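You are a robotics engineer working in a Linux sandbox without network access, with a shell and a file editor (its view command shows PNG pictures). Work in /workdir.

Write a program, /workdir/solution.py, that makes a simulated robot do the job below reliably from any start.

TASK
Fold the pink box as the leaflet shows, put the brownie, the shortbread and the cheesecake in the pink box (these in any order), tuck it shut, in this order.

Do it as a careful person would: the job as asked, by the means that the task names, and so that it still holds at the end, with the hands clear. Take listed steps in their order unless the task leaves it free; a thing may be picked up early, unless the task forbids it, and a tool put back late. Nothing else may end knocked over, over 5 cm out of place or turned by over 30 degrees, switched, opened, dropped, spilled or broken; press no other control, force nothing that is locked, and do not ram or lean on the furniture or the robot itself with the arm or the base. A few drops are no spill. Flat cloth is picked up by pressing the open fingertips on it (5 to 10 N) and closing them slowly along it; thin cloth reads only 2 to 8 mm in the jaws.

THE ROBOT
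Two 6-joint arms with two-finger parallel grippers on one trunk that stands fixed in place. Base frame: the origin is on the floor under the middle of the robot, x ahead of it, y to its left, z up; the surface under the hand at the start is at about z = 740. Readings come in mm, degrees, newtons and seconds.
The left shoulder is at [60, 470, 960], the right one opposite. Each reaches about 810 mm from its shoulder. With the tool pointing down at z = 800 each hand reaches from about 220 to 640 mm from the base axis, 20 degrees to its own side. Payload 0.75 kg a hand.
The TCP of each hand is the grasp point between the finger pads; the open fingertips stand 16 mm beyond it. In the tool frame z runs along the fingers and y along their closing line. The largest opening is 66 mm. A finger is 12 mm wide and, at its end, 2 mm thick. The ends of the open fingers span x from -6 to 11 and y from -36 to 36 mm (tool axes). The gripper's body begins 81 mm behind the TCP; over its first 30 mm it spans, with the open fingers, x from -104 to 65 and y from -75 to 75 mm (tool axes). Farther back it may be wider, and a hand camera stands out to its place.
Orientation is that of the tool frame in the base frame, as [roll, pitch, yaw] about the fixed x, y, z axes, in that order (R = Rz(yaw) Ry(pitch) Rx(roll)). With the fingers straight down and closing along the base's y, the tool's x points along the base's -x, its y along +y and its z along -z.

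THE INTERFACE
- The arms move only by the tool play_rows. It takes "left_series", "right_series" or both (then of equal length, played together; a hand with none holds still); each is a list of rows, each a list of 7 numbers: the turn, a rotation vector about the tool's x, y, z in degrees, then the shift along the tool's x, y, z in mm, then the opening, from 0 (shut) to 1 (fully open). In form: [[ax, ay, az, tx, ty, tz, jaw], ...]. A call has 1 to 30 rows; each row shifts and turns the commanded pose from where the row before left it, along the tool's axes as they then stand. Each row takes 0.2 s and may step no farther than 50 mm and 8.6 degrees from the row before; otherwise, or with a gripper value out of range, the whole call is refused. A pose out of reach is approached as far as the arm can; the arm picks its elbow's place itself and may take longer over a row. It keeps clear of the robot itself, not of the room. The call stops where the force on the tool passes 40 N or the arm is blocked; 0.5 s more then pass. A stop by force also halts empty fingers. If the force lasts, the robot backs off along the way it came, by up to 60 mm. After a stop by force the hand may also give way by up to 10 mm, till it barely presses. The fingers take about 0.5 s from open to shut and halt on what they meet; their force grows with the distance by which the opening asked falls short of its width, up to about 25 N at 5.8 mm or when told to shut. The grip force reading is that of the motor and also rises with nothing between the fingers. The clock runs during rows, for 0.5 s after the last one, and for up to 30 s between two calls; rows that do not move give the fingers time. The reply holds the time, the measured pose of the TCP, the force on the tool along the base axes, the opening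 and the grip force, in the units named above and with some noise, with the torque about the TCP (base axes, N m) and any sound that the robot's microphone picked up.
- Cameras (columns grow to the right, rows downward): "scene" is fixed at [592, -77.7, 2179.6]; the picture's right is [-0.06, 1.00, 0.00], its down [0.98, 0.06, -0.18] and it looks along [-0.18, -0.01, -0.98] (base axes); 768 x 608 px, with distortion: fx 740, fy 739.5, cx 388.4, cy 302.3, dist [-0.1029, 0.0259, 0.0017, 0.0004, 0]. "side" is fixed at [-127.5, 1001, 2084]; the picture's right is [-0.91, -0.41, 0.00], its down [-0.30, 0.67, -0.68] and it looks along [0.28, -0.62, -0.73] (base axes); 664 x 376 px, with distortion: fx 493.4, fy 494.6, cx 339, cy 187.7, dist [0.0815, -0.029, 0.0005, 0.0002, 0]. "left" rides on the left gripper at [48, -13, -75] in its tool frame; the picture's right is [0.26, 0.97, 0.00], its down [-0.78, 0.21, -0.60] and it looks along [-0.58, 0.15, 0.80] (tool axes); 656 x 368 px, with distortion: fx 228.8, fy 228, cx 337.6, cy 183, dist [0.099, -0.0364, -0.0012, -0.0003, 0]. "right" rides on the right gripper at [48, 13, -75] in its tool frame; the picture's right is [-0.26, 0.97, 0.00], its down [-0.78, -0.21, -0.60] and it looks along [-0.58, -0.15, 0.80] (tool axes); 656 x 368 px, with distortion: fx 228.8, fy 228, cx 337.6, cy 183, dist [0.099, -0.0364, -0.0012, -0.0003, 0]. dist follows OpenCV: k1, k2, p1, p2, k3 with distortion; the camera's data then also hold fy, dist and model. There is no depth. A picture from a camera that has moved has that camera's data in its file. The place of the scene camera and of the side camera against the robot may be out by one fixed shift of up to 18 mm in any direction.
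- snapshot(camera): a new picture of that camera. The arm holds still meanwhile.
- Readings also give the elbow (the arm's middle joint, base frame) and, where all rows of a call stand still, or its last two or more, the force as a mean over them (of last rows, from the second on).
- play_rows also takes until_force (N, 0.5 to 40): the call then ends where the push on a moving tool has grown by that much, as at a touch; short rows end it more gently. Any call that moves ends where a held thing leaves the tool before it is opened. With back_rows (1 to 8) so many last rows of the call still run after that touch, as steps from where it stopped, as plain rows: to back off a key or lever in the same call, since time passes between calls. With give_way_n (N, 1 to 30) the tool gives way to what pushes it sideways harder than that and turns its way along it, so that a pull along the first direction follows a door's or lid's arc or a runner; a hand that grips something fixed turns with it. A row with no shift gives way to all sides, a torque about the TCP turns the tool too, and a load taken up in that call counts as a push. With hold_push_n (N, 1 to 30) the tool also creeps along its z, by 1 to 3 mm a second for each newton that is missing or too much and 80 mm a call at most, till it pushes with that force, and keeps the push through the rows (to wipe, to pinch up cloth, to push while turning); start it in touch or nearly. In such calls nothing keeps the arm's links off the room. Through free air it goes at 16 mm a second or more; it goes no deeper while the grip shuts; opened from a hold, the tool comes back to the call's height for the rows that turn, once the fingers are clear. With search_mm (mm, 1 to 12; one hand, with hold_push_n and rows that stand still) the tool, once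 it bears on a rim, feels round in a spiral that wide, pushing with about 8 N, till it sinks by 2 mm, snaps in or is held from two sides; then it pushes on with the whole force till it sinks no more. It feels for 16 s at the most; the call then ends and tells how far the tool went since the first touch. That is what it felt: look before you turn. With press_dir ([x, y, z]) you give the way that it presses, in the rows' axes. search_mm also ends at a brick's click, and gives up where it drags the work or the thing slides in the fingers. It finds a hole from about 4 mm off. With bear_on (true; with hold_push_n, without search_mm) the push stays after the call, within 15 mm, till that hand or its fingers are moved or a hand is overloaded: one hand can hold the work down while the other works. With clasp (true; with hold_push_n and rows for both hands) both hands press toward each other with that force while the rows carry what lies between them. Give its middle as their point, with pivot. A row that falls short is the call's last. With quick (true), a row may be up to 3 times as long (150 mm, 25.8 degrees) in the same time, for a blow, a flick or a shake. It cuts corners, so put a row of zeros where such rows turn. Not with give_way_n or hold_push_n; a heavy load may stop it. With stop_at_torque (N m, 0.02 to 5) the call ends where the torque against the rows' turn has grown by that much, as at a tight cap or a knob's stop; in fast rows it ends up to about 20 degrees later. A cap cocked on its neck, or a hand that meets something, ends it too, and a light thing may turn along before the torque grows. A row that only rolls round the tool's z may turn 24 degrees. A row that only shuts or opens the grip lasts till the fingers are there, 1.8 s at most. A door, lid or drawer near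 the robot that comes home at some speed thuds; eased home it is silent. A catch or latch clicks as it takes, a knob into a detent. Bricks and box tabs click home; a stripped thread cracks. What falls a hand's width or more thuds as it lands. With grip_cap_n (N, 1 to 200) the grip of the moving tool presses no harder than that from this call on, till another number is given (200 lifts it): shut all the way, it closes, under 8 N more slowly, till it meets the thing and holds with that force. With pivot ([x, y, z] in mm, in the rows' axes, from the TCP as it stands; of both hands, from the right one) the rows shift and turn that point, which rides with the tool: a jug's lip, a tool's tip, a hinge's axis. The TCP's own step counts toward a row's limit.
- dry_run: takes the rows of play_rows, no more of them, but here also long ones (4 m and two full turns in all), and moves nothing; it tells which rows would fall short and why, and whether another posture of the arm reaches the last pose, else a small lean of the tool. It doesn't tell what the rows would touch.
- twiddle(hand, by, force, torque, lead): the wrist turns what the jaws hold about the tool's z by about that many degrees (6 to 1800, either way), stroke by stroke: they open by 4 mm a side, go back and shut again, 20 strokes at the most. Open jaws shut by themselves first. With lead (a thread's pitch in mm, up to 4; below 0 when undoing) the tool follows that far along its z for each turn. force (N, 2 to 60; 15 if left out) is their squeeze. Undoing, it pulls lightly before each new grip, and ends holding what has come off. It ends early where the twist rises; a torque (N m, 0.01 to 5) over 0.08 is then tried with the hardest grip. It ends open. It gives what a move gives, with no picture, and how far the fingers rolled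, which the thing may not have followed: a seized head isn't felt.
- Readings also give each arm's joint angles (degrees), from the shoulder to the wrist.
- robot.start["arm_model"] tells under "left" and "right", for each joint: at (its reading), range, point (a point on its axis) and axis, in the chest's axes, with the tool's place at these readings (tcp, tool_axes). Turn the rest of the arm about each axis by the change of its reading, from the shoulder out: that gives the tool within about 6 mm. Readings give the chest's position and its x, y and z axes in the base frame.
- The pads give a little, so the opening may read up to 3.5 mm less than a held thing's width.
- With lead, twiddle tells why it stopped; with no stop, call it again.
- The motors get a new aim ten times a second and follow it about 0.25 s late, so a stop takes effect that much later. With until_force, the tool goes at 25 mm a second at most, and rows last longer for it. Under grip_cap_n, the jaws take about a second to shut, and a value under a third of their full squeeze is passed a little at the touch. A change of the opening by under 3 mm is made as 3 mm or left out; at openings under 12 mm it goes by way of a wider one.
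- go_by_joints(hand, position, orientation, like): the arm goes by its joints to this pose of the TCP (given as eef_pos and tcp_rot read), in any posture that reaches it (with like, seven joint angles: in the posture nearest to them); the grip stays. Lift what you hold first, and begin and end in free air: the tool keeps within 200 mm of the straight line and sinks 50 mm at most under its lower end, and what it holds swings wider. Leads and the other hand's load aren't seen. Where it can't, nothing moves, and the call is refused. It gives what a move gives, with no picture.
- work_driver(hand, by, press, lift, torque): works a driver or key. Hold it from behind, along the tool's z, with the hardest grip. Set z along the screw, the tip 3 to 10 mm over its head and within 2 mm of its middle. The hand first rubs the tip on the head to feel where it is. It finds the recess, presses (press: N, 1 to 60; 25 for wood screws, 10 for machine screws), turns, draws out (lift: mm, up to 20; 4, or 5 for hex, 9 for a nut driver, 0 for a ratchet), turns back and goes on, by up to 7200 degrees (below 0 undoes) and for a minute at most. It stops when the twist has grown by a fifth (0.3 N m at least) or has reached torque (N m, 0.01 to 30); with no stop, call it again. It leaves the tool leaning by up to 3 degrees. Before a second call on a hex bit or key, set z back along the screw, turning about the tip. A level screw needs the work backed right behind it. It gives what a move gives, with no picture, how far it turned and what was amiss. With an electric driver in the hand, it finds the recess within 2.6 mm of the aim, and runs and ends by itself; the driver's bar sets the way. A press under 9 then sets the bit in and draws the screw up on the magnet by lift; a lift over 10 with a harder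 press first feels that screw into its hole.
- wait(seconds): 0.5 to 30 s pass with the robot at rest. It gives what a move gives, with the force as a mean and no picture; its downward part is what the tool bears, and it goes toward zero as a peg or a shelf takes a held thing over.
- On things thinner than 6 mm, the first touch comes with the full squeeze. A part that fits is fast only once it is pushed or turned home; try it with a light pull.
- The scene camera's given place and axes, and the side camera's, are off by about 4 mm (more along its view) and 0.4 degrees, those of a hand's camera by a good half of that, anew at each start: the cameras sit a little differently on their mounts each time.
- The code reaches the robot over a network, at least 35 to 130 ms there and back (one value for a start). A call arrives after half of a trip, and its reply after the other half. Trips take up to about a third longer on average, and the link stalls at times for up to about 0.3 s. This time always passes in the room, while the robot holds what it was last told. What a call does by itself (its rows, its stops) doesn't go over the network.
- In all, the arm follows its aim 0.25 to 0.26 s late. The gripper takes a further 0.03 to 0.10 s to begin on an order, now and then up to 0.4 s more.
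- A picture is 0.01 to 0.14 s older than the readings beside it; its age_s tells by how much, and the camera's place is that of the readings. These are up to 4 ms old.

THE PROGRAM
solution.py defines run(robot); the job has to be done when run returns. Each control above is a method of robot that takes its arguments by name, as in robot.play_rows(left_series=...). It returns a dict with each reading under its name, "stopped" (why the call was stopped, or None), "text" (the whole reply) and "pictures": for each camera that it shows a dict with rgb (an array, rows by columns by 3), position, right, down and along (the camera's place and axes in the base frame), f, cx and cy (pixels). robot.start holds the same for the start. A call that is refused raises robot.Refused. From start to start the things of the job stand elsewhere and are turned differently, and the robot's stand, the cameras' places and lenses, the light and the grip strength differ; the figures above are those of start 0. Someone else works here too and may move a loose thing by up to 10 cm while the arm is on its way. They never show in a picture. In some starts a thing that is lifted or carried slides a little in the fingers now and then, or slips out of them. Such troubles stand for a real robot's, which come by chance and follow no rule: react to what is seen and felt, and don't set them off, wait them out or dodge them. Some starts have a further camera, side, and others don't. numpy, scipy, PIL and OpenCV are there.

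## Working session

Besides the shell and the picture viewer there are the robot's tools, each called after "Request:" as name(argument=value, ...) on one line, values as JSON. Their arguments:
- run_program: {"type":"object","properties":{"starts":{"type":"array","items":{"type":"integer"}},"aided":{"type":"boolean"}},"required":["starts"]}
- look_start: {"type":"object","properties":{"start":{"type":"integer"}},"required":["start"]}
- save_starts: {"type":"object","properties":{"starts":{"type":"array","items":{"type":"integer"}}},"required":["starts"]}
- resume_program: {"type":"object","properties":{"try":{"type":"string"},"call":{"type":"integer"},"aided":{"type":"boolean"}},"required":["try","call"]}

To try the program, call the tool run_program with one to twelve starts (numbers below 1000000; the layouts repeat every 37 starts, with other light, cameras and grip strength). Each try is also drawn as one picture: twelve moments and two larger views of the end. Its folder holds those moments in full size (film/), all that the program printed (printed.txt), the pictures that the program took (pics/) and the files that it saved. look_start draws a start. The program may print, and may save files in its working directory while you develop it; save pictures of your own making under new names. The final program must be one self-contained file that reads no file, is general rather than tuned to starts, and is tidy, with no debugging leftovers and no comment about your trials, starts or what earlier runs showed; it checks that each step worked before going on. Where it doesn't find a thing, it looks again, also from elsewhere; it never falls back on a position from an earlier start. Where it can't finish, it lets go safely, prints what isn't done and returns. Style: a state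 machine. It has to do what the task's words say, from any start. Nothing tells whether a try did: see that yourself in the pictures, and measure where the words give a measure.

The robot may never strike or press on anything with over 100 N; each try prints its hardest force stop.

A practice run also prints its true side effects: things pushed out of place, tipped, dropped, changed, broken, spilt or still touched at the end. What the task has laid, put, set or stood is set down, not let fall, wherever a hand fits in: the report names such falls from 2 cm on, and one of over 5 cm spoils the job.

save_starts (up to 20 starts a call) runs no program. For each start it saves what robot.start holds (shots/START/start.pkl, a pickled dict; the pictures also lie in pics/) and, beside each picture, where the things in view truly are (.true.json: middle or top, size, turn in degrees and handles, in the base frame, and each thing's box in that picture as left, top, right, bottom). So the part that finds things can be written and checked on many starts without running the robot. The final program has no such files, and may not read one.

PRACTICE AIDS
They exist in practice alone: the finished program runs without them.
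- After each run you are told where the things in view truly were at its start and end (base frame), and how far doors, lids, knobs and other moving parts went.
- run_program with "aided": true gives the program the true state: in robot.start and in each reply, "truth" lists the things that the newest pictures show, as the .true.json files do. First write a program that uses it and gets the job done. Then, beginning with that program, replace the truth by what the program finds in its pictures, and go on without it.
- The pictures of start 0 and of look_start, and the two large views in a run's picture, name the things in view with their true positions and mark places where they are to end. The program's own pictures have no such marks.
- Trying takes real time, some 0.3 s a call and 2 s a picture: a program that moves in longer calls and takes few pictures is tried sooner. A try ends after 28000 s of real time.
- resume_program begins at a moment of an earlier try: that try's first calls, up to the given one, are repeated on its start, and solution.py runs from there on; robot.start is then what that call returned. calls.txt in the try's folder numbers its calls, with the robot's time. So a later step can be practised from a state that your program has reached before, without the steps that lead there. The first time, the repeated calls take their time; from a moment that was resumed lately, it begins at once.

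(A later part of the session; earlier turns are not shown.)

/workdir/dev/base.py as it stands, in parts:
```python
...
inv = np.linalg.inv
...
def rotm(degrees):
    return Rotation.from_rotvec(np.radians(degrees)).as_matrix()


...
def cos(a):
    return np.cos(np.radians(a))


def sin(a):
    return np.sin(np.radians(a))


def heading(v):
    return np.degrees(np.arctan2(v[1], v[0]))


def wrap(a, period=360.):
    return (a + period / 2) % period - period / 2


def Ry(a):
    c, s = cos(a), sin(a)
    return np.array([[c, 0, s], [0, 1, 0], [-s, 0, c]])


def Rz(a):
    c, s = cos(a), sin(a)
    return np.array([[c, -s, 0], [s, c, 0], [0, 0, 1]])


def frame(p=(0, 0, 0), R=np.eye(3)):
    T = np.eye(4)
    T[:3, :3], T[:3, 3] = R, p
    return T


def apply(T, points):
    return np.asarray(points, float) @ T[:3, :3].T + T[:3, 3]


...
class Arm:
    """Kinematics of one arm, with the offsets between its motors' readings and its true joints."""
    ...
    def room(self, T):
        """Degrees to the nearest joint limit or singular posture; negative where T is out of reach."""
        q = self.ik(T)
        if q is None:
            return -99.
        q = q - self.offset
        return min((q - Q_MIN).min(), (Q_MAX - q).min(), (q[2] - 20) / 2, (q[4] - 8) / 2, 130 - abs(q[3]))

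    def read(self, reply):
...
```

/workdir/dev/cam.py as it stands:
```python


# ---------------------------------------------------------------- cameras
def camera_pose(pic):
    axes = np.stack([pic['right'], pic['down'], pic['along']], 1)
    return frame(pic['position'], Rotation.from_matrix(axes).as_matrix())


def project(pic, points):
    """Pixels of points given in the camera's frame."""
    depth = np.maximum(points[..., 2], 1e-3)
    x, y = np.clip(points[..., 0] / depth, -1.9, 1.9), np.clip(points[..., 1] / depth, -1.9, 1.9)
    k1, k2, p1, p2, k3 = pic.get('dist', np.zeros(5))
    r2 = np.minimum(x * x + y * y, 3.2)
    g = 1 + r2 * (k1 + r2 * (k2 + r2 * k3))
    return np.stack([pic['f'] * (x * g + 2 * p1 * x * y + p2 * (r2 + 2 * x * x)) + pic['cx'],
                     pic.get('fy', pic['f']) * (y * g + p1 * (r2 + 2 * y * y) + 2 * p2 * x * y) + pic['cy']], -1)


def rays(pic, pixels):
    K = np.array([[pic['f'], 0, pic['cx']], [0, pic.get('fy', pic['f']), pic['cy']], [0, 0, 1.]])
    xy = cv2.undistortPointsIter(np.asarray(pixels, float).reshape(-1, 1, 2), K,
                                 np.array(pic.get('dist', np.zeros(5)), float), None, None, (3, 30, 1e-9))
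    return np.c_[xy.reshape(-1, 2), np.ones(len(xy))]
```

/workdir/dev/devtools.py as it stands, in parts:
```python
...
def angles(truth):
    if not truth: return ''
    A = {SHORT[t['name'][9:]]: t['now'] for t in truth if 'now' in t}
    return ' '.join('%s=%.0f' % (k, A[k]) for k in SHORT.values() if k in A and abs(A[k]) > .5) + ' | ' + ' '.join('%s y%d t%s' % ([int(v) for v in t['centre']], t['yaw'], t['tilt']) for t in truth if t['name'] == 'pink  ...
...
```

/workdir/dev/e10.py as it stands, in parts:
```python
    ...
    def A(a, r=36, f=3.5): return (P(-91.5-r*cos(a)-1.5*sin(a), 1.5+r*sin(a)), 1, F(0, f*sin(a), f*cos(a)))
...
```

View /tmp/m.png

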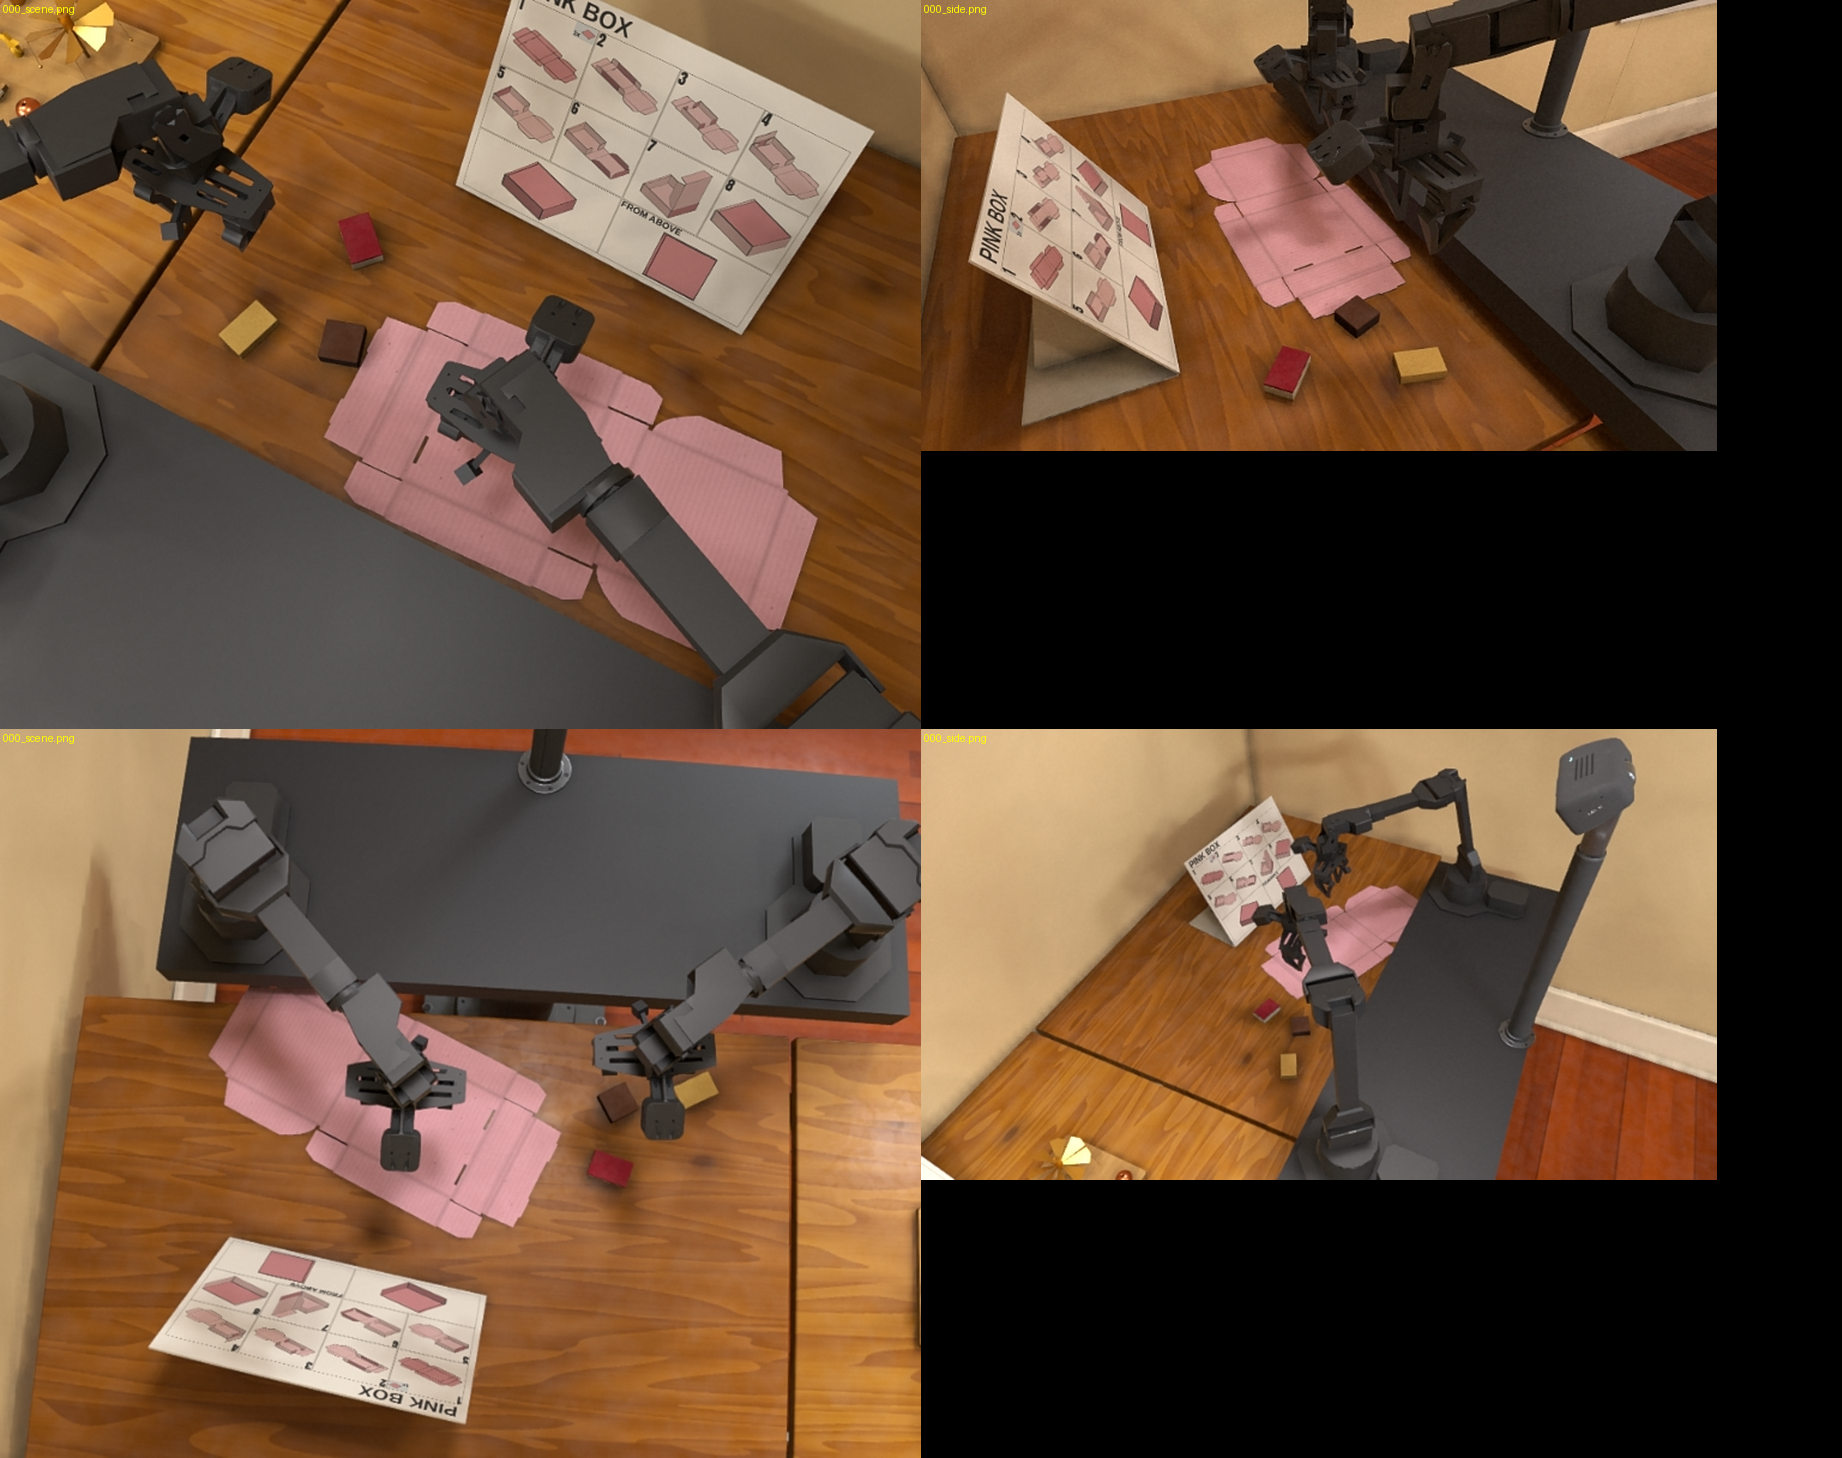

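```bash
cd /workdir; cat > /tmp/t.py <<'E'
import pickle,json
exec(open('dev/base.py').read()); exec(open('dev/cam.py').read())
np.set_printoptions(precision=0, suppress=True, linewidth=220)
def hit(s,c,px,z):
    p=pickle.load(open(f'shots/{s}/start.pkl','rb'))['pictures'][c]; T=camera_pose(p); d=rays(p,px)@T[:3,:3].T
    return T[:3,3]+d*((z-T[2,3])/d[:,2:])
for z in (780,810,833,860):
    print(z, hit(18,'scene',np.array([[110,385],[700,680]])/1.2,z)[:,:2].ravel(), hit(0,'scene',np.array([[158,970-729],[908,1015-729]])/1.2,z)[:,:2].ravel(), hit(18,'side',np.array([[1445-921,250],[1680-921,440]])/1.2,z)[:,:2].ravel(),'bottom',hit(18,'side',np.array([[1440-921,275],[1625-921,445]])/1.2,z)[:,:2].ravel())
print('table edge',hit(0,'scene',np.array([[90,997-729],[790,1038-729],[790,1400-729]])/1.2,740))
for s in range(37):
    T={}
    for c in ('scene','side','left','right'):
        try:
            for t in json.load(open(f'shots/{s}/pics/000_{c}.true.json'))['things']: T[t['name']]=t
        except FileNotFoundError: pass
    lf=[t for n,t in T.items() if 'leaf' in n]
    print(s,'box',np.array(T['pink box']['centre'][:2]),int(wrap(T['pink box']['yaw']-90)),*[(n[:2],*map(int,T[n]['centre'][:2])) for n in ('brownie','shortbread','cheesecake') if n in T], [(*map(int,t['centre'][:2]),int(t['yaw'])) for t in lf])
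E
python3 /tmp/t.py
```

```text
780 [ 176.  441.  187. -322.] [ 163. -618.  164.  636.] [158. 173. 115. 561.] bottom [201. 220. 177. 540.]
810 [ 174.  424.  185. -314.] [ 172. -607.  173.  621.] [182. 200. 142. 567.] bottom [224. 245. 201. 547.]
833 [ 172.  412.  183. -308.] [ 179. -598.  180.  609.] [201. 221. 163. 572.] bottom [241. 263. 219. 553.]
860 [ 170.  397.  181. -301.] [ 188. -587.  188.  595.] [223. 245. 187. 578.] bottom [261. 285. 240. 560.]
table edge [[ 205. -747.  740.]
 [ 207.  447.  740.]
 [ 797.  449.  740.]]
0 box [ 382. -159.] 66 ('br', 333, 150) ('sh', 305, 276) ('ch', 442, 141) []
1 box [ 332. -191.] 96 ('br', 360, 90) ('sh', 550, 43) ('ch', 395, 234) []
2 box [441. -74.] 82 ('br', 627, 112) ('sh', 422, 255) ('ch', 333, 180) []
3 box [ 353. -283.] 87 ('br', 332, 76) ('sh', 510, 84) ('ch', 572, -79) []
4 box [ 390. -278.] 64 ('br', 319, 41) ('sh', 480, -10) ('ch', 427, 67) []
5 box [378. -94.] 95 ('br', 416, 212) ('sh', 358, 323) ('ch', 648, 286) []
6 box [ 341. -159.] 101 ('br', 320, 125) ('sh', 396, 205) ('ch', 626, 87) []
7 box [ 469. -137.] 106 ('br', 543, 261) ('sh', 419, 211) ('ch', 537, 175) []
8 box [ 403. -156.] 89 ('br', 291, 159) ('sh', 394, 163) ('ch', 539, 135) []
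9 box [426. -46.] 78 ('br', 314, 182) ('sh', 375, 311) ('ch', 639, 284) []
10 box [ 344. -248.] 110 ('br', 332, 63) ('sh', 451, 130) ('ch', 503, -15) [(676, -323, -93)]
11 box [ 449. -212.] 76 ('br', 599, 27) ('sh', 367, 120) ('ch', 583, 246) []
12 box [ 339. -192.] 91 ('br', 465, 46) ('sh', 286, 167) ('ch', 300, 61) []
13 box [459. -42.] 80 ('br', 465, 293) ('sh', 652, 140) ('ch', 331, 176) []
14 box [ 411. -153.] 105 ('br', 398, 126) ('sh', 506, 86) ('ch', 604, 142) []
15 box [ 431. -188.] 92 ('br', 577, 93) ('sh', 484, 121) ('ch', 659, 113) []
16 box [ 363. -134.] 56 ('br', 313, 125) ('sh', 378, 209) ('ch', 615, 99) []
17 box [ 436. -129.] 53 ('br', 329, 134) ('sh', 440, 207) ('ch', 616, 141) []
18 box [335. -12.] 92 ('br', 355, 224) ('sh', 318, 339) ('ch', 488, 273) []
19 box [428. -98.] 70 ('br', 341, 161) ('sh', 436, 242) ('ch', 550, 225) []
20 box [ 427. -208.] 72 ('br', 444, 113) ('sh', 297, 31) ('ch', 563, 104) []
21 box [ 341. -211.] 96 ('br', 301, 158) ('sh', 457, 109) ('ch', 294, 50) []
22 box [ 393. -294.] 94 ('br', 288, -6) ('sh', 388, 91) ('ch', 461, 10) [(705, -167, -88)]
23 box [396. -62.] 88 ('br', 436, 206) ('sh', 308, 267) ('ch', 529, 270) []
24 box [ 457. -237.] 126 ('br', 321, 41) ('sh', 521, 11) ('ch', 510, 158) []
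25 box [ 302. -167.] 74 ('br', 599, 83) ('sh', 319, 153) ('ch', 409, 167) []
26 box [ 472. -159.] 65 ('br', 412, 64) ('sh', 429, 194) ('ch', 283, 24) []
27 box [ 460. -187.] 70 ('br', 294, 42) ('sh', 543, 84) ('ch', 487, 217) []
28 box [ 391. -136.] 83 ('br', 310, 288) ('sh', 572, 90) ('ch', 412, 207) []
29 box [ 464. -276.] 81 ('br', 357, 201) ('sh', 317, 85) ('ch', 463, 9) []
30 box [300. -71.] 89 ('br', 314, 230) ('sh', 481, 97) ('ch', 551, 303) []
31 box [ 366. -135.] 56 ('br', 333, 163) ('sh', 327, 234) ('ch', 452, 332) []
32 box [ 426. -125.] 88 ('br', 652, 94) ('sh', 329, 158) ('ch', 460, 125) []
33 box [ 285. -184.] 84 ('br', 327, 240) ('sh', 477, 39) ('ch', 372, 153) []
34 box [461. -94.] 90 ('br', 587, 171) ('sh', 490, 300) ('ch', 321, 182) []
35 box [ 446. -186.] 68 ('br', 505, 262) ('sh', 372, 154) ('ch', 593, 102) []
36 box [412. -78.] 58 ('br', 319, 272) ('sh', 341, 172) ('ch', 563, 176) []
```

```bash
cd /workdir; cat dev/e3.py dev/vis0.py | head -110; cat > /tmp/t.py <<'E'
import pickle,json
exec(open('dev/base.py').read()); exec(open('dev/cam.py').read())
ims=[]
S=4.
xs=np.arange(900,150,-S); ys=np.arange(600,-650,-S)
G=np.stack([*np.meshgrid(xs,ys,indexing='ij'),np.full((len(xs),len(ys)),740.)],-1)
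for s in range(37):
    p=pickle.load(open(f'shots/{s}/start.pkl','rb'))['pictures']['scene']; uv=project(p,apply(inv(camera_pose(p)),G)).astype(np.float32)
    im=cv2.remap(p['rgb'],uv[...,0],uv[...,1],cv2.INTER_LINEAR)[...,::-1].copy()
    for x in (400,600): cv2.line(im,(0,int((900-x)/S)),(999,int((900-x)/S)),(0,255,0),1)
    for y in (0,400): cv2.line(im,(int((600-y)/S),0),(int((600-y)/S),999),(0,255,0),1)
    cv2.putText(im,str(s),(2,14),0,.5,(0,255,255),1); ims.append(im)
ims+=[ims[0]*0]*5
cv2.imwrite('/tmp/m.png',np.vstack([np.hstack(ims[i:i+6]) for i in range(0,42,6)]))
E
python3 /tmp/t.py
```

```text
def run(robot):
    robot = Spy(robot); g = Rig(robot); robot.rig = g; L, R = g.left, g.right
    B = true_box(robot.truth); c = B[:3, 3]
    views = []
    for arm, other in ((R, L), (L, R)):
        g.move({other: [(tool([330, 330*-other.side, 960], 0), 1.)]})
        out = heading(c-arm.shoulder)
        for yaw, lh, lean, r, z in ((-70, 180, 10, 0, 130), (0, 180, 30, 0, 150), (70, 180, 10, 0, 130), (70, 0, 25, 40, 60), (0, 0, 25, 20, 70), (-70, 0, 25, 40, 60), (-20, 90, 25, -30, 70), (20, -90, 25, -30, 70)):
            T = tool(c+Rz(out)@[r-30, 0, z], out+yaw, out+lh, lean)
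            while arm.room(T) < 4: T = shifted(T, Rz(out)@[-10, 0, 0])
            g.travel({arm: [T]})
            e0 = (arm.goal-arm.pose)[:3, 3]; eq = arm.ik(arm.goal)-arm.q
            pic = g.picture(arm.name)
            Tc, n, m, H = flat_fit(pic, inv(arm.pose@arm.mount)@B)
            print(arm.name, e0, eq.round(2).tolist(), (arm.goal-arm.pose)[:3, 3], n, round(m, 2))
            if n > 100: views.append((arm, arm.q, Tc, H))
        g.move({arm: [shifted(arm.goal, [0, 0, 80])]})
    B = calibrate(g, views, B); print(B[:3, 3], heading(B[:, 0]))
    g.travel({L: [(tool([330, 250, 900], 0), 0.)], R: [(tool([330, -250, 900], 0), 0.)]})
    checkpoint('cal', robot, g, B)
    g.travel({L: [(tool([350, 60, 900], -90, -90, 60), 1.)]})
    for yaw, jaw in ((0, 1), (90, 1), (90, 0)):
        g.travel({R: [(tool([365, -110, 830], yaw), jaw)]}, rest=3); g.settle(R); print((R.goal-R.pose)[:3, 3]); g.picture('left'); g.picture('right')
    robot.dump()
def project(cam, Pc):
    x = Pc[..., 0]/Pc[..., 2]; y = Pc[..., 1]/Pc[..., 2]
    k1, k2, p1, p2, k3 = cam['dist']; r2 = x*x+y*y; g = 1+k1*r2+k2*r2*r2+k3*r2**3
    return np.stack([cam['f']*(x*g+2*p1*x*y+p2*(r2+2*x*x))+cam['cx'], cam['fy']*(y*g+p1*(r2+2*y*y)+2*p2*x*y)+cam['cy']], -1)
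def unproject(cam, uv):
    K = np.array([[cam['f'], 0, cam['cx']], [0, cam['fy'], cam['cy']], [0, 0, 1.]])
    xy = cv2.undistortPointsIter(np.asarray(uv, float).reshape(-1, 1, 2), K, np.array(cam['dist'], float), None, None, (3, 30, 1e-9)).reshape(-1, 2)
    return np.c_[xy, np.ones(len(xy))]
def campose(cam):
    T = np.eye(4); T[:3, :3] = Rot.from_matrix(np.stack([cam['right'], cam['down'], cam['along']], 1)).as_matrix(); T[:3, 3] = cam['position']; return T
def hom(p, R):
    T = np.eye(4); T[:3, :3] = R; T[:3, 3] = p; return T
def app(T, P): return np.asarray(P, float) @ T[:3, :3].T + T[:3, 3]
inv = np.linalg.inv
HALF = [(203.3, 0), (203.3, 32.5), (206.3, 34.5), (206.3, 66), (203.3, 68), (203.3, 86), (154.4, 88.5), (147.7, 88.5), (147.7, 92), (96.6, 92), (96.6, 94.5), (152.5, 94.5), (152.5, 131), (133, 141), (93.2, 141), (93.2, 142.7), (-93.2, 142.7), (-93.2, 141), (-132, 141), (-152, 131), (-152, 94.5), (-96.6, 94.5), (-96.6, 92), (-147.7, 92), (-147.7, 87.2), (-155, 87.2), (-156, 95), (-162, 105), (-178, 118), (-202, 130.5), (-308, 130.5), (-325, 87.2), (-331, 87.2), (-331, 83), (-374.5, 70.5)]
OUT = np.array(HALF + [(u, -v) for u, v in HALF[:0:-1]])
SLOTS = [np.array([(88, s*33), (91.8, s*33), (91.8, s*68), (88, s*68)])[::-s] for s in (1, -1)]
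def pinkness(rgb):
    f = cv2.GaussianBlur(rgb.astype(np.float32), (0, 0), 0.7)+2; r, g, b = f[..., 0], f[..., 1], f[..., 2]
    return b/g, r/g, f
def samples(polys, ds=3):
    P = []; N = []
    for poly in polys:
        for a, b in zip(poly, np.roll(poly, -1, 0)):
            L = np.linalg.norm(b-a)
            if L < 6: continue
            t = (b-a)/L
            for s in np.linspace(2, L-2, max(2, int(L/ds))): P.append(a+t*s); N.append([t[1], -t[0]])
    return np.array(P), np.array(N)
def flat_fit(cam, T, radii=(30, 20, 12, 6, 4, 3, 3), dbg=None):
    """T: box -> camera"""
    bg, rg, f = pinkness(cam['rgb'])
    blue = f[..., 2]; H, W = blue.shape
    pink = ((bg > 0.85) & (rg > 1.13) & (blue > 50)).astype(np.float32)
    wood = ((bg < 0.72) & (rg > 1.2) & (f[..., 0] > 45)).astype(np.float32)
    P2, N2 = samples([OUT]+SLOTS)
    for rad in radii:
        c = inv(T)[:3, 3]
        z = np.where(((c[:2]-P2)*N2).sum(1) > 0, 0.3, 2.9)
        P = np.c_[P2, z]; N = np.c_[N2, 0*z]; Tn = np.c_[-N2[:, 1], N2[:, 0], 0*z]
        Pc = app(T, P); uv = project(cam, Pc)
        t = project(cam, app(T, P+Tn*.5))-uv; n = np.c_[t[:, 1], -t[:, 0]]; n /= np.linalg.norm(n, axis=1)[:, None]
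        n *= np.sign(((project(cam, app(T, P+N*.5))-uv)*n).sum(1))[:, None]
        ok = (Pc[:, 2] > 20) & (np.hypot(Pc[:, 0], Pc[:, 1]) < 1.6*Pc[:, 2]) & (uv[:, 0] > 4) & (uv[:, 0] < W-5) & (uv[:, 1] > 4) & (uv[:, 1] < H-5)
        P, uv, n = P[ok], uv[ok], n[ok]
        if len(P) < 20: return T, 0, 9, 9
        s = np.arange(-rad-3, rad+3.1, .5)
        G = (uv[:, None]+s[None, :, None]*n[:, None]).astype(np.float32)
        smp = lambda im: cv2.remap(im, G[..., 0], G[..., 1], cv2.INTER_LINEAR, borderMode=cv2.BORDER_CONSTANT)
        pk, wd, bl = smp(pink), smp(wood), smp(blue)
        sc = (bl[:, 5:-7]-bl[:, 7:-5])*(pk[:, :-12] > .5)*((wd[:, 12:] > .5) | (wd[:, 9:-3] > .5))
        sc = sc*(1-0.3*np.abs(s[6:-6])/rad)
        k = sc.argmax(1); i = np.arange(len(k)); good = (sc[i, k] > 8) & (k > 0) & (k < sc.shape[1]-1)
        gr = bl[:, 5:-7]-bl[:, 7:-5]; kk = np.clip(k, 1, sc.shape[1]-2)
        a, b, c = gr[i, kk-1], gr[i, kk], gr[i, kk+1]
        off = s[6:-6][k]+.5*np.clip(.5*(a-c)/np.minimum(a-2*b+c, -1e-3), -1, 1)
        P, n, tgt = P[good], n[good], (uv+off[:, None]*n)[good]
        if len(P) < 20: return T, 0, 9, 9
        for it in range(4):
            res = lambda T: ((project(cam, app(T, P))-tgt)*n).sum(1)
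            r0 = res(T); D = lambda x: hom(x[:3], rotm(x[3:]))
            J = np.stack([(res(D(e*.01)@T)-r0)/.01 for e in np.eye(6)], 1)
            w = 1/(1+(r0/max(.6, rad/4))**2)
            Hs = J.T@(J*w[:, None])+np.diag([.02]*3+[.05]*3)*(rad*rad/4)
            T = D(np.linalg.solve(Hs, -J.T@(w*r0)))@T
    r0 = res(T)
    cov = inv(Hs)
    if dbg is not None:
        im = cv2.resize(cam['rgb'][..., ::-1], None, fx=2, fy=2)
        for q in project(cam, app(T, P)): cv2.circle(im, tuple(int(v) for v in q*2+1), 1, (0, 255, 0))
        cv2.imwrite(dbg, im)
    return T, int((abs(r0) < 1).sum()), float(np.median(abs(r0))), float(np.sqrt(np.trace(cov[:3, :3])))
```

View /tmp/m.png

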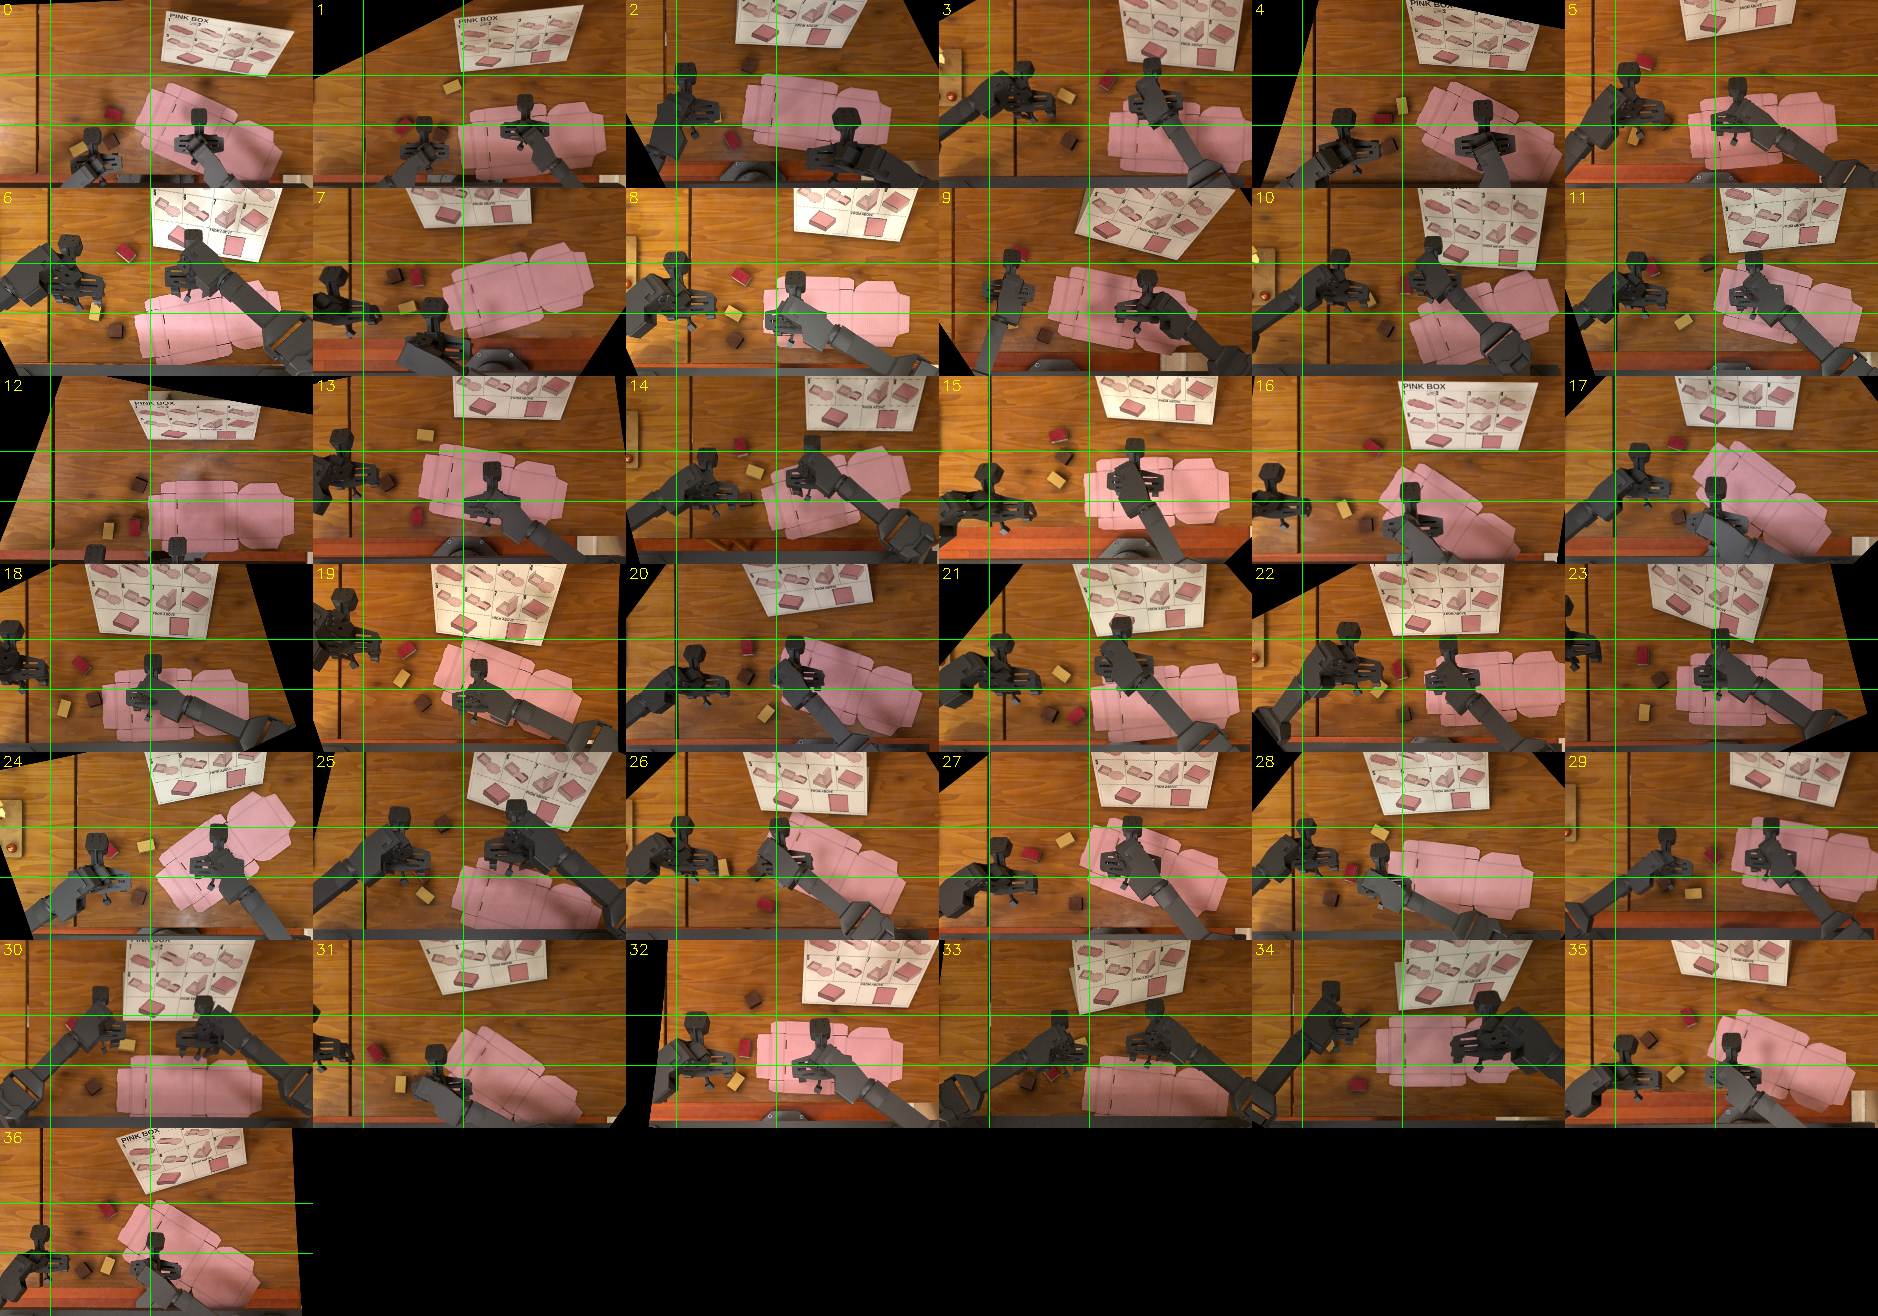

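```bash
cd /workdir; cat > dev/box.py <<'E'


# ---------------------------------------------------------------- the box
# Box frame: origin under the middle of the base, u (x) toward the front wall, v (y) across, z up.
TABLE = 740.
CARD = 3.


def mirrored(half):
    return half + [(u, -v) for u, v in half[::-1]]


class Panel:
    """A flat piece of the blank. It turns up about a crease through `pivot`, from which it lies toward `out`."""

    def __init__(self, parent, pivot, out, outline):
        self.parent, self.pivot, self.out = parent, np.r_[pivot, CARD / 2], np.r_[out, 0.]
        self.outline = np.array(outline, float)
        if cv2.contourArea(self.outline.astype(np.float32), True) < 0:
            self.outline = self.outline[::-1]

    def hinge(self, angle):
        return frame(self.pivot) @ frame(R=rotm(angle * np.cross(self.out, Z))) @ frame(-self.pivot)


def blank():
    panels = {
        'base': Panel(None, (0, 0), (0, 0), mirrored([(96.6, 91.5), (-96.6, 91.5)])),
        'front': Panel('base', (96.6, 0), (1, 0), mirrored([(147.7, 92), (96.6, 92)])),
        'rim': Panel('front', (147.7, 0), (1, 0), mirrored([(154.4, 88.5), (147.7, 88.5)])),
        'inner': Panel('rim', (154.4, 0), (1, 0), mirrored([(203.3, 32.5), (206.3, 34.5), (206.3, 66), (203.3, 68),
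                                                            (203.3, 86), (154.4, 88.5)])),
        'back': Panel('base', (-96.6, 0), (-1, 0), mirrored([(-96.6, 92), (-147.7, 92)])),
        'lid': Panel('back', (-147.7, 0), (-1, 0), mirrored([(-147.7, 87.2), (-331, 87.2)])),
        'flap': Panel('lid', (-331, 0), (-1, 0), mirrored([(-331, 83), (-374.5, 70.5)]))}
    for name, s in (('far', -1), ('near', 1)):
        panels[name + ' side'] = Panel('base', (0, 91.5 * s), (0, s), np.array(
            [(93.2, 91.5), (93.2, 142.7), (-93.2, 142.7), (-93.2, 91.5)]) * (1, s))
        panels[name + ' wing'] = Panel('lid', (0, 87.2 * s), (0, s), np.array(
            [(-155, 87.2), (-156, 95), (-162, 105), (-178, 118), (-202, 130.5), (-308, 130.5), (-325, 87.2)]) * (1, s))
        for end, t in (('front', 1), ('back', -1)):
            panels['%s %s ear' % (name, end)] = Panel(name + ' side', (93.2 * t, 0), (t, 0), np.array(
                [(93.2, 94.5), (152.3, 94.5), (152.3, 131), (132.5, 141), (93.2, 141)]) * (t, s))
    return panels


PANELS = blank()


def unfolded(angles):
    """Where each panel lies in the box frame, for these crease angles."""
    poses = {}
    for name, panel in PANELS.items():
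        poses[name] = poses[panel.parent] @ panel.hinge(angles.get(name, 0.)) if panel.parent else np.eye(4)
    return poses


# ---------------------------------------------------------------- hand poses at the box
CHISEL = (-2., 10.3)                        # a fingertip's edge, along the tool's x


def hand(p, looks, lean=0., roll=0., y=0.):
    """Pose with the lowest fingertip corner at p. The camera looks toward the heading `looks`; the fingers point
    `lean` degrees toward that heading and `roll` degrees to its left; the finger is `y` left of the middle."""
    R = Rz(looks) @ rotm([roll, 0, 0]) @ Ry(-lean) @ np.diag([-1., 1, -1])
    x = np.interp(lean, (-4, 4), CHISEL)
    return frame(p, R) @ frame((-x, -y, 0))
E
cat > dev/coll.py <<'E'
from scipy.spatial import cKDTree
def _box(x, y, z, d=7):
    ax = [np.linspace(a, b, max(2, int((b-a)/d)+2)) for a, b in (x, y, z)]
    G = np.stack(np.meshgrid(*ax, indexing='ij'), -1); m = np.zeros(G.shape[:3], bool)
    m[[0, -1]] = m[:, [0, -1]] = m[:, :, [0, -1]] = True
    return G[m]
BODY = np.vstack([_box((-30, 35), (-80, 80), (-118, -90)), _box((35, 65), (-30, 30), (-115, -84)), _box((-104, -30), (-25, 25), (-150, -100)), _box((-35, 35), (-35, 35), (-250, -116), 10)])
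def _finger():
    P = []
    for z in np.arange(0, 89, 5.):
        f = lambda *v: np.interp(z, (0, 45, 65, 88), v)
        P.append(_box((f(-2, -20, -28, -20), f(10.3, 21, 26, 20)), (f(0, 4, 2, 0), f(2, 24, 28, 25)), (-z, -z)))
    return np.unique(np.vstack(P), axis=0)
FING = _finger()
def fingers(jaw): F = FING+[0, 33*jaw, 0]; return np.vstack([F, F*[1, -1, 1]])
def cloud(T, jaw): return apply(T, np.vstack([BODY, fingers(jaw)]))
def _pp():
    out = {}
    for n, p in PANELS.items():
        lo, hi = p.outline.min(0), p.outline.max(0)
        G = np.stack(np.meshgrid(*[np.linspace(a, b, int((b-a)/6)+2) for a, b in zip(lo, hi)]), -1).reshape(-1, 2)
        G = G[[cv2.pointPolygonTest(p.outline.astype(np.float32), tuple(map(float, q)), True) > -.5 for q in G]]
        out[n] = np.c_[G, np.full(len(G), 1.5)]
    return out
PP = _pp()
def box_cloud(B, ang, skip=()):
    P = unfolded(ang); C = np.vstack([apply(B@P[n], PP[n]) for n in PP if n not in skip]+[[[0, 0, 2000.]]])
    return C[C[:, 2] > 746]
def gap(A, Bc): return cKDTree(A).query(Bc, distance_upper_bound=60)[0].min().clip(0, 60)
def platform(C): return np.hypot(np.maximum(C[:, 0]-180, 0), np.maximum(C[:, 2]-832, 0)).min()
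def leaflet(C, x0=578): return (x0+(C[:, 2]-740)*.6-C[:, 0]).min()*.85
E
cat > dev/s1.py <<'E'
for f in ('base','box','coll'): exec(open(f'/workdir/dev/{f}.py').read())
L,R=Arm('left'),Arm('right')
import sys
def fold_poses(name,s,looks_sign,beta,top,jaw_end):
    p=PANELS[name]; n=-p.out; w=((p.outline-p.pivot[:2])@p.out[:2]).max(); e=np.array([abs(n[1]),abs(n[0]),0]); h=p.pivot+s*e
    looks=heading(n)-90*looks_sign; out=[]
    for a,r,j in ((0,w+8,1),(30,w,1),(90,.75*w,jaw_end),(top,.75*w,jaw_end)):
        out.append((hand(h-n*r*cos(a)+Z*r*sin(a),looks,beta,8*looks_sign,-looks_sign*33*j),j,a))
    return out
def score(B,name,F,H,ang,s,ls,beta,hp,hl,hlean,top,je,verbose=False):
    TH=B@hand([*hp,3],hl,hlean); m={'roomH':H.room(TH)*2.5}
    FP=[(B@T,j,a) for T,j,a in fold_poses(name,s,ls,beta,top,je)]
    m['roomF']=min(F.room(T) for T,_,_ in FP)*2.5
    if min(m.values())<8 and not verbose: return -50+min(m.values())/10,m
    CH=cloud(TH,1); m['Htable']=apply(TH,BODY)[:,2].min()-740; m['Hplat']=platform(CH)
    for T,j,a in FP:
        C=cloud(T,j); A=dict(ang); A[name]=a
        for k,v in (('hh',gap(C,CH)),('plat',platform(C)),('leaf',leaflet(C)+10),('Hbox',gap(CH,box_cloud(B,A))+5),('Fbox',gap(apply(T,BODY),box_cloud(B,A))+5),('Ftab',apply(T,BODY)[:,2].min()-740)): m[k]=min(m.get(k,99),v)
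    return min(min(m.values()),25)+.03*sum(min(v,30) for v in m.values()),m
def search(B,name,F,H,ang,srange,hu,hv,top,N=500,tol=35,je=0):
    rng=np.random.default_rng(0); best=[]
    lo=np.array([srange[0],-30,hu[0],hv[0],-50,0]); hi=np.array([srange[1],35,hu[1],hv[1],50,45]); k=0 if PANELS[name].out[0]==0 else 1
    for ls in (1,-1):
        bx,bs=None,-1e9
        for i in range(N):
            x=rng.uniform(lo,hi) if i<N/3 else np.clip(bx+(hi-lo)*rng.normal(size=6)*.15*(1.1-i/N),lo,hi)
            x=x.round(); hl=round(heading((apply(B,[x[2],x[3],0])-H.shoulder)@B[:3,:3])+x[4])
            sc,m=score(B,name,F,H,ang,x[0],ls,x[1],x[2:4],hl,x[5],top,je); sc-=.3*max(0,abs(x[0]-x[2+k])-tol)+.03*abs(x[1])+.02*abs(x[0]-x[2+k])
            if sc>bs: bs,bx,bm,bh=sc,x,m,hl
        print(name,F.name,'ls',ls,'score %.0f'%bs,'s,beta',bx[:2],'hold',bx[2:4],bh,bx[5],{k:int(v) for k,v in bm.items() if v<30},flush=True)
if __name__=='__main__':
    B=frame([403,-75,740],Rz(90))
    for F,H in ((R,L),(L,R)):
        search(B,'far side',F,H,{},(-80,80),(-80,80),(-30,55),135)
        search(B,'near side',F,H,{'far side':81},(-80,80),(-80,80),(-55,30),135)
    B=frame([403,30,740],Rz(90)); tray={'far side':88,'near side':88,'front':90,'rim':90,'inner':90,**{n:85 for n in PANELS if 'ear' in n}}
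    search(B,'far wing',R,L,tray,(-300,-210),(-280,-170),(-30,55),160,tol=50)
    search(B,'near wing',R,L,{**tray,'far wing':95},(-300,-210),(-280,-170),(-55,30),160,tol=50)
    search(B,'flap',R,L,{**tray,'far wing':95,'near wing':95},(-50,50),(-270,-195),(-40,40),165)
E
time python3 dev/s1.py
```

```text
far side right ls 1 score 30 s,beta [-80.   6.] hold [-73.  54.] -135 43.0 {'roomH': 22, 'roomF': 22, 'Htable': 27, 'hh': 26, 'leaf': 22}
far side right ls -1 score 30 s,beta [-77.  -5.] hold [-53.  55.] -175 37.0 {'roomH': 27, 'roomF': 22, 'hh': 26, 'leaf': 22}
near side right ls 1 score 18 s,beta [ 25. -15.] hold [ 45. -37.] -173 38.0 {'roomH': 29, 'roomF': 20, 'hh': 11, 'plat': 12, 'Hbox': 12}
near side right ls -1 score 18 s,beta [-20.   9.] hold [ 13. -40.] -162 45.0 {'roomH': 13, 'roomF': 26, 'Htable': 23, 'hh': 14, 'plat': 12, 'Hbox': 12}
far side left ls 1 score -75 s,beta [80.  0.] hold [80. 54.] 19 11.0 {'roomF': -247}
far side left ls -1 score -75 s,beta [29.  0.] hold [ 29. -12.] -34 30.0 {'roomH': 9, 'roomF': -247}
near side left ls 1 score 18 s,beta [-43.  25.] hold [-52. -37.] -9 42.0 {'roomH': 29, 'Htable': 28, 'hh': 12, 'plat': 12, 'Hbox': 13}
near side left ls -1 score 18 s,beta [ 30. -19.] hold [  1. -12.] 0 43.0 {'roomF': 29, 'Htable': 27, 'hh': 13, 'plat': 12, 'Hbox': 12}
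far wing right ls 1 score 13 s,beta [-210.    2.] hold [-171.   34.] -144 41.0 {'roomH': 17, 'hh': 9, 'Hbox': 7}
far wing right ls -1 score 14 s,beta [-220.  -20.] hold [-170.   26.] -174 35.0 {'roomH': 8, 'hh': 21, 'leaf': 27, 'Hbox': 8}
near wing right ls 1 score 13 s,beta [-220.  -13.] hold [-170.   22.] -182 44.0 {'roomH': 11, 'roomF': 8, 'Htable': 25, 'hh': 8, 'plat': 24, 'Hbox': 8}
near wing right ls -1 score 7 s,beta [-212.   -1.] hold [-186.   28.] -168 44.0 {'roomH': 15, 'Htable': 25, 'hh': 1, 'plat': 24, 'Hbox': 6}
flap right ls 1 score 14 s,beta [ 40. -11.] hold [-197.   38.] -173 45.0 {'roomH': 10, 'Htable': 23, 'Hbox': 6}
flap right ls -1 score 14 s,beta [42. -6.] hold [-195.   33.] -139 45.0 {'roomH': 12, 'roomF': 14, 'Htable': 23, 'hh': 24, 'Hbox': 7}
real	1m18.072s
user	1m15.903s
sys	0m0.167s
```

```bash
cd /workdir; cat > /tmp/s2.py <<'E'
__name__='x'
exec(open('/workdir/dev/s1.py').read())
tray={'far side':88,'near side':88,'front':90,'rim':90,'inner':90,**{n:85 for n in PANELS if 'ear' in n}}
x,y,h=map(float,sys.argv[1:])
B=frame([x,y,740],Rz(h)); print(x,y,h)
search(B,'far wing',R,L,tray,(-300,-210),(-300,-170),(-30,55),160,tol=40,N=400)
search(B,'near wing',R,L,{**tray,'far wing':95},(-300,-210),(-300,-170),(-55,30),160,tol=40,N=400)
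search(B,'flap',R,L,{**tray,'far wing':95,'near wing':95},(-50,50),(-270,-195),(-40,40),165,N=400)
E
(python3 /tmp/s2.py 395 110 90; python3 /tmp/s2.py 360 100 103) > /tmp/o1 & (python3 /tmp/s2.py 440 100 75; python3 /tmp/s2.py 460 100 65) > /tmp/o2; wait; cat /tmp/o1 /tmp/o2
```

```text
395.0 110.0 90.0
far wing right ls 1 score 15 s,beta [-217.   13.] hold [-211.   51.] -115 44.0 {'roomF': 25, 'Htable': 25, 'hh': 26, 'Hbox': 7}
far wing right ls -1 score 27 s,beta [-257.  -24.] hold [-227.   21.] -185 40.0 {'roomH': 20, 'hh': 20, 'Hbox': 19}
near wing right ls 1 score 12 s,beta [-288.  -30.] hold [-255.   26.] -182 40.0 {'roomH': 9, 'roomF': 11, 'hh': 10, 'plat': 16, 'Hbox': 7}
near wing right ls -1 score 21 s,beta [-281.   35.] hold [-240.  -24.] -160 44.0 {'roomH': 16, 'roomF': 17, 'Htable': 25, 'plat': 16, 'Hbox': 16}
flap right ls 1 score 25 s,beta [46. 35.] hold [-199.   11.] -173 30.0 {'roomH': 28, 'roomF': 18, 'Hbox': 18}
flap right ls -1 score 30 s,beta [-40.  35.] hold [-217.   -6.] -166 38.0 {'roomH': 24, 'roomF': 23, 'Hbox': 23}
360.0 100.0 103.0
far wing right ls 1 score 18 s,beta [-250.   17.] hold [-211.   31.] -203 41.0 {'roomH': 17, 'roomF': 13, 'hh': 13, 'leaf': 12, 'Hbox': 16}
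far wing right ls -1 score 18 s,beta [-210.  -28.] hold [-187.    1.] -121 41.0 {'roomH': 23, 'roomF': 12, 'hh': 17, 'leaf': 12, 'Hbox': 12}
near wing right ls 1 score 26 s,beta [-239.  -30.] hold [-205.  -20.] -163 35.0 {'roomH': 25, 'roomF': 19, 'hh': 19, 'Hbox': 19}
near wing right ls -1 score 22 s,beta [-233.   35.] hold [-170.   -3.] -180 26.0 {'roomF': 24, 'hh': 22, 'Hbox': 23}
flap right ls 1 score 21 s,beta [-10.   2.] hold [-214.   15.] -190 43.0 {'roomH': 24, 'Htable': 27, 'hh': 14, 'Hbox': 14}
flap right ls -1 score 21 s,beta [-49. -19.] hold [-195.  -21.] -157 36.0 {'roomH': 20, 'roomF': 14, 'hh': 15, 'Hbox': 14}
440.0 100.0 75.0
far wing right ls 1 score 15 s,beta [-225.   -2.] hold [-221.   48.] -98 40.0 {'hh': 20, 'Hbox': 7}
far wing right ls -1 score 15 s,beta [-229.   -1.] hold [-232.   50.] -108 45.0 {'roomH': 29, 'Htable': 23, 'Hplat': 22, 'hh': 29, 'Hbox': 7}
near wing right ls 1 score -50 s,beta [-215.    0.] hold [-215.  -21.] -135 42.0 {'roomH': 10, 'roomF': -4}
near wing right ls -1 score 7 s,beta [-210.   -0.] hold [-203.   20.] -114 29.0 {'hh': 0, 'plat': 6, 'Hbox': 6}
flap right ls 1 score 29 s,beta [27. 35.] hold [-200.    4.] -166 30.0 {'roomH': 22, 'roomF': 29, 'hh': 21, 'plat': 26, 'Hbox': 22, 'Fbox': 27}
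flap right ls -1 score 31 s,beta [-40.  35.] hold [-195.   -2.] -118 27.0 {'roomH': 24, 'hh': 25, 'Hbox': 24}
460.0 100.0 65.0
far wing right ls 1 score 28 s,beta [-230.   33.] hold [-199.   41.] -82 26.0 {'roomF': 21, 'hh': 21, 'Hbox': 21}
far wing right ls -1 score 26 s,beta [-258.  -26.] hold [-221.   10.] -169 37.0 {'roomH': 26, 'roomF': 23, 'hh': 20, 'Hbox': 19}
near wing right ls 1 score 5 s,beta [-241.  -18.] hold [-241.    9.] -126 29.0 {'roomH': 28, 'roomF': 9, 'hh': 0, 'plat': 0, 'Hbox': 8}
near wing right ls -1 score 7 s,beta [-210.  -11.] hold [-205.   25.] -84 33.0 {'hh': 0, 'plat': 3, 'Hbox': 13}
flap right ls 1 score 32 s,beta [-41. -30.] hold [-208.   -6.] -160 33.0 {'roomH': 26, 'hh': 25, 'Hbox': 26}
flap right ls -1 score 27 s,beta [-15.  35.] hold [-219.   21.] -88 31.0 {'roomH': 29, 'hh': 23, 'Hbox': 20, 'Fbox': 20}
```

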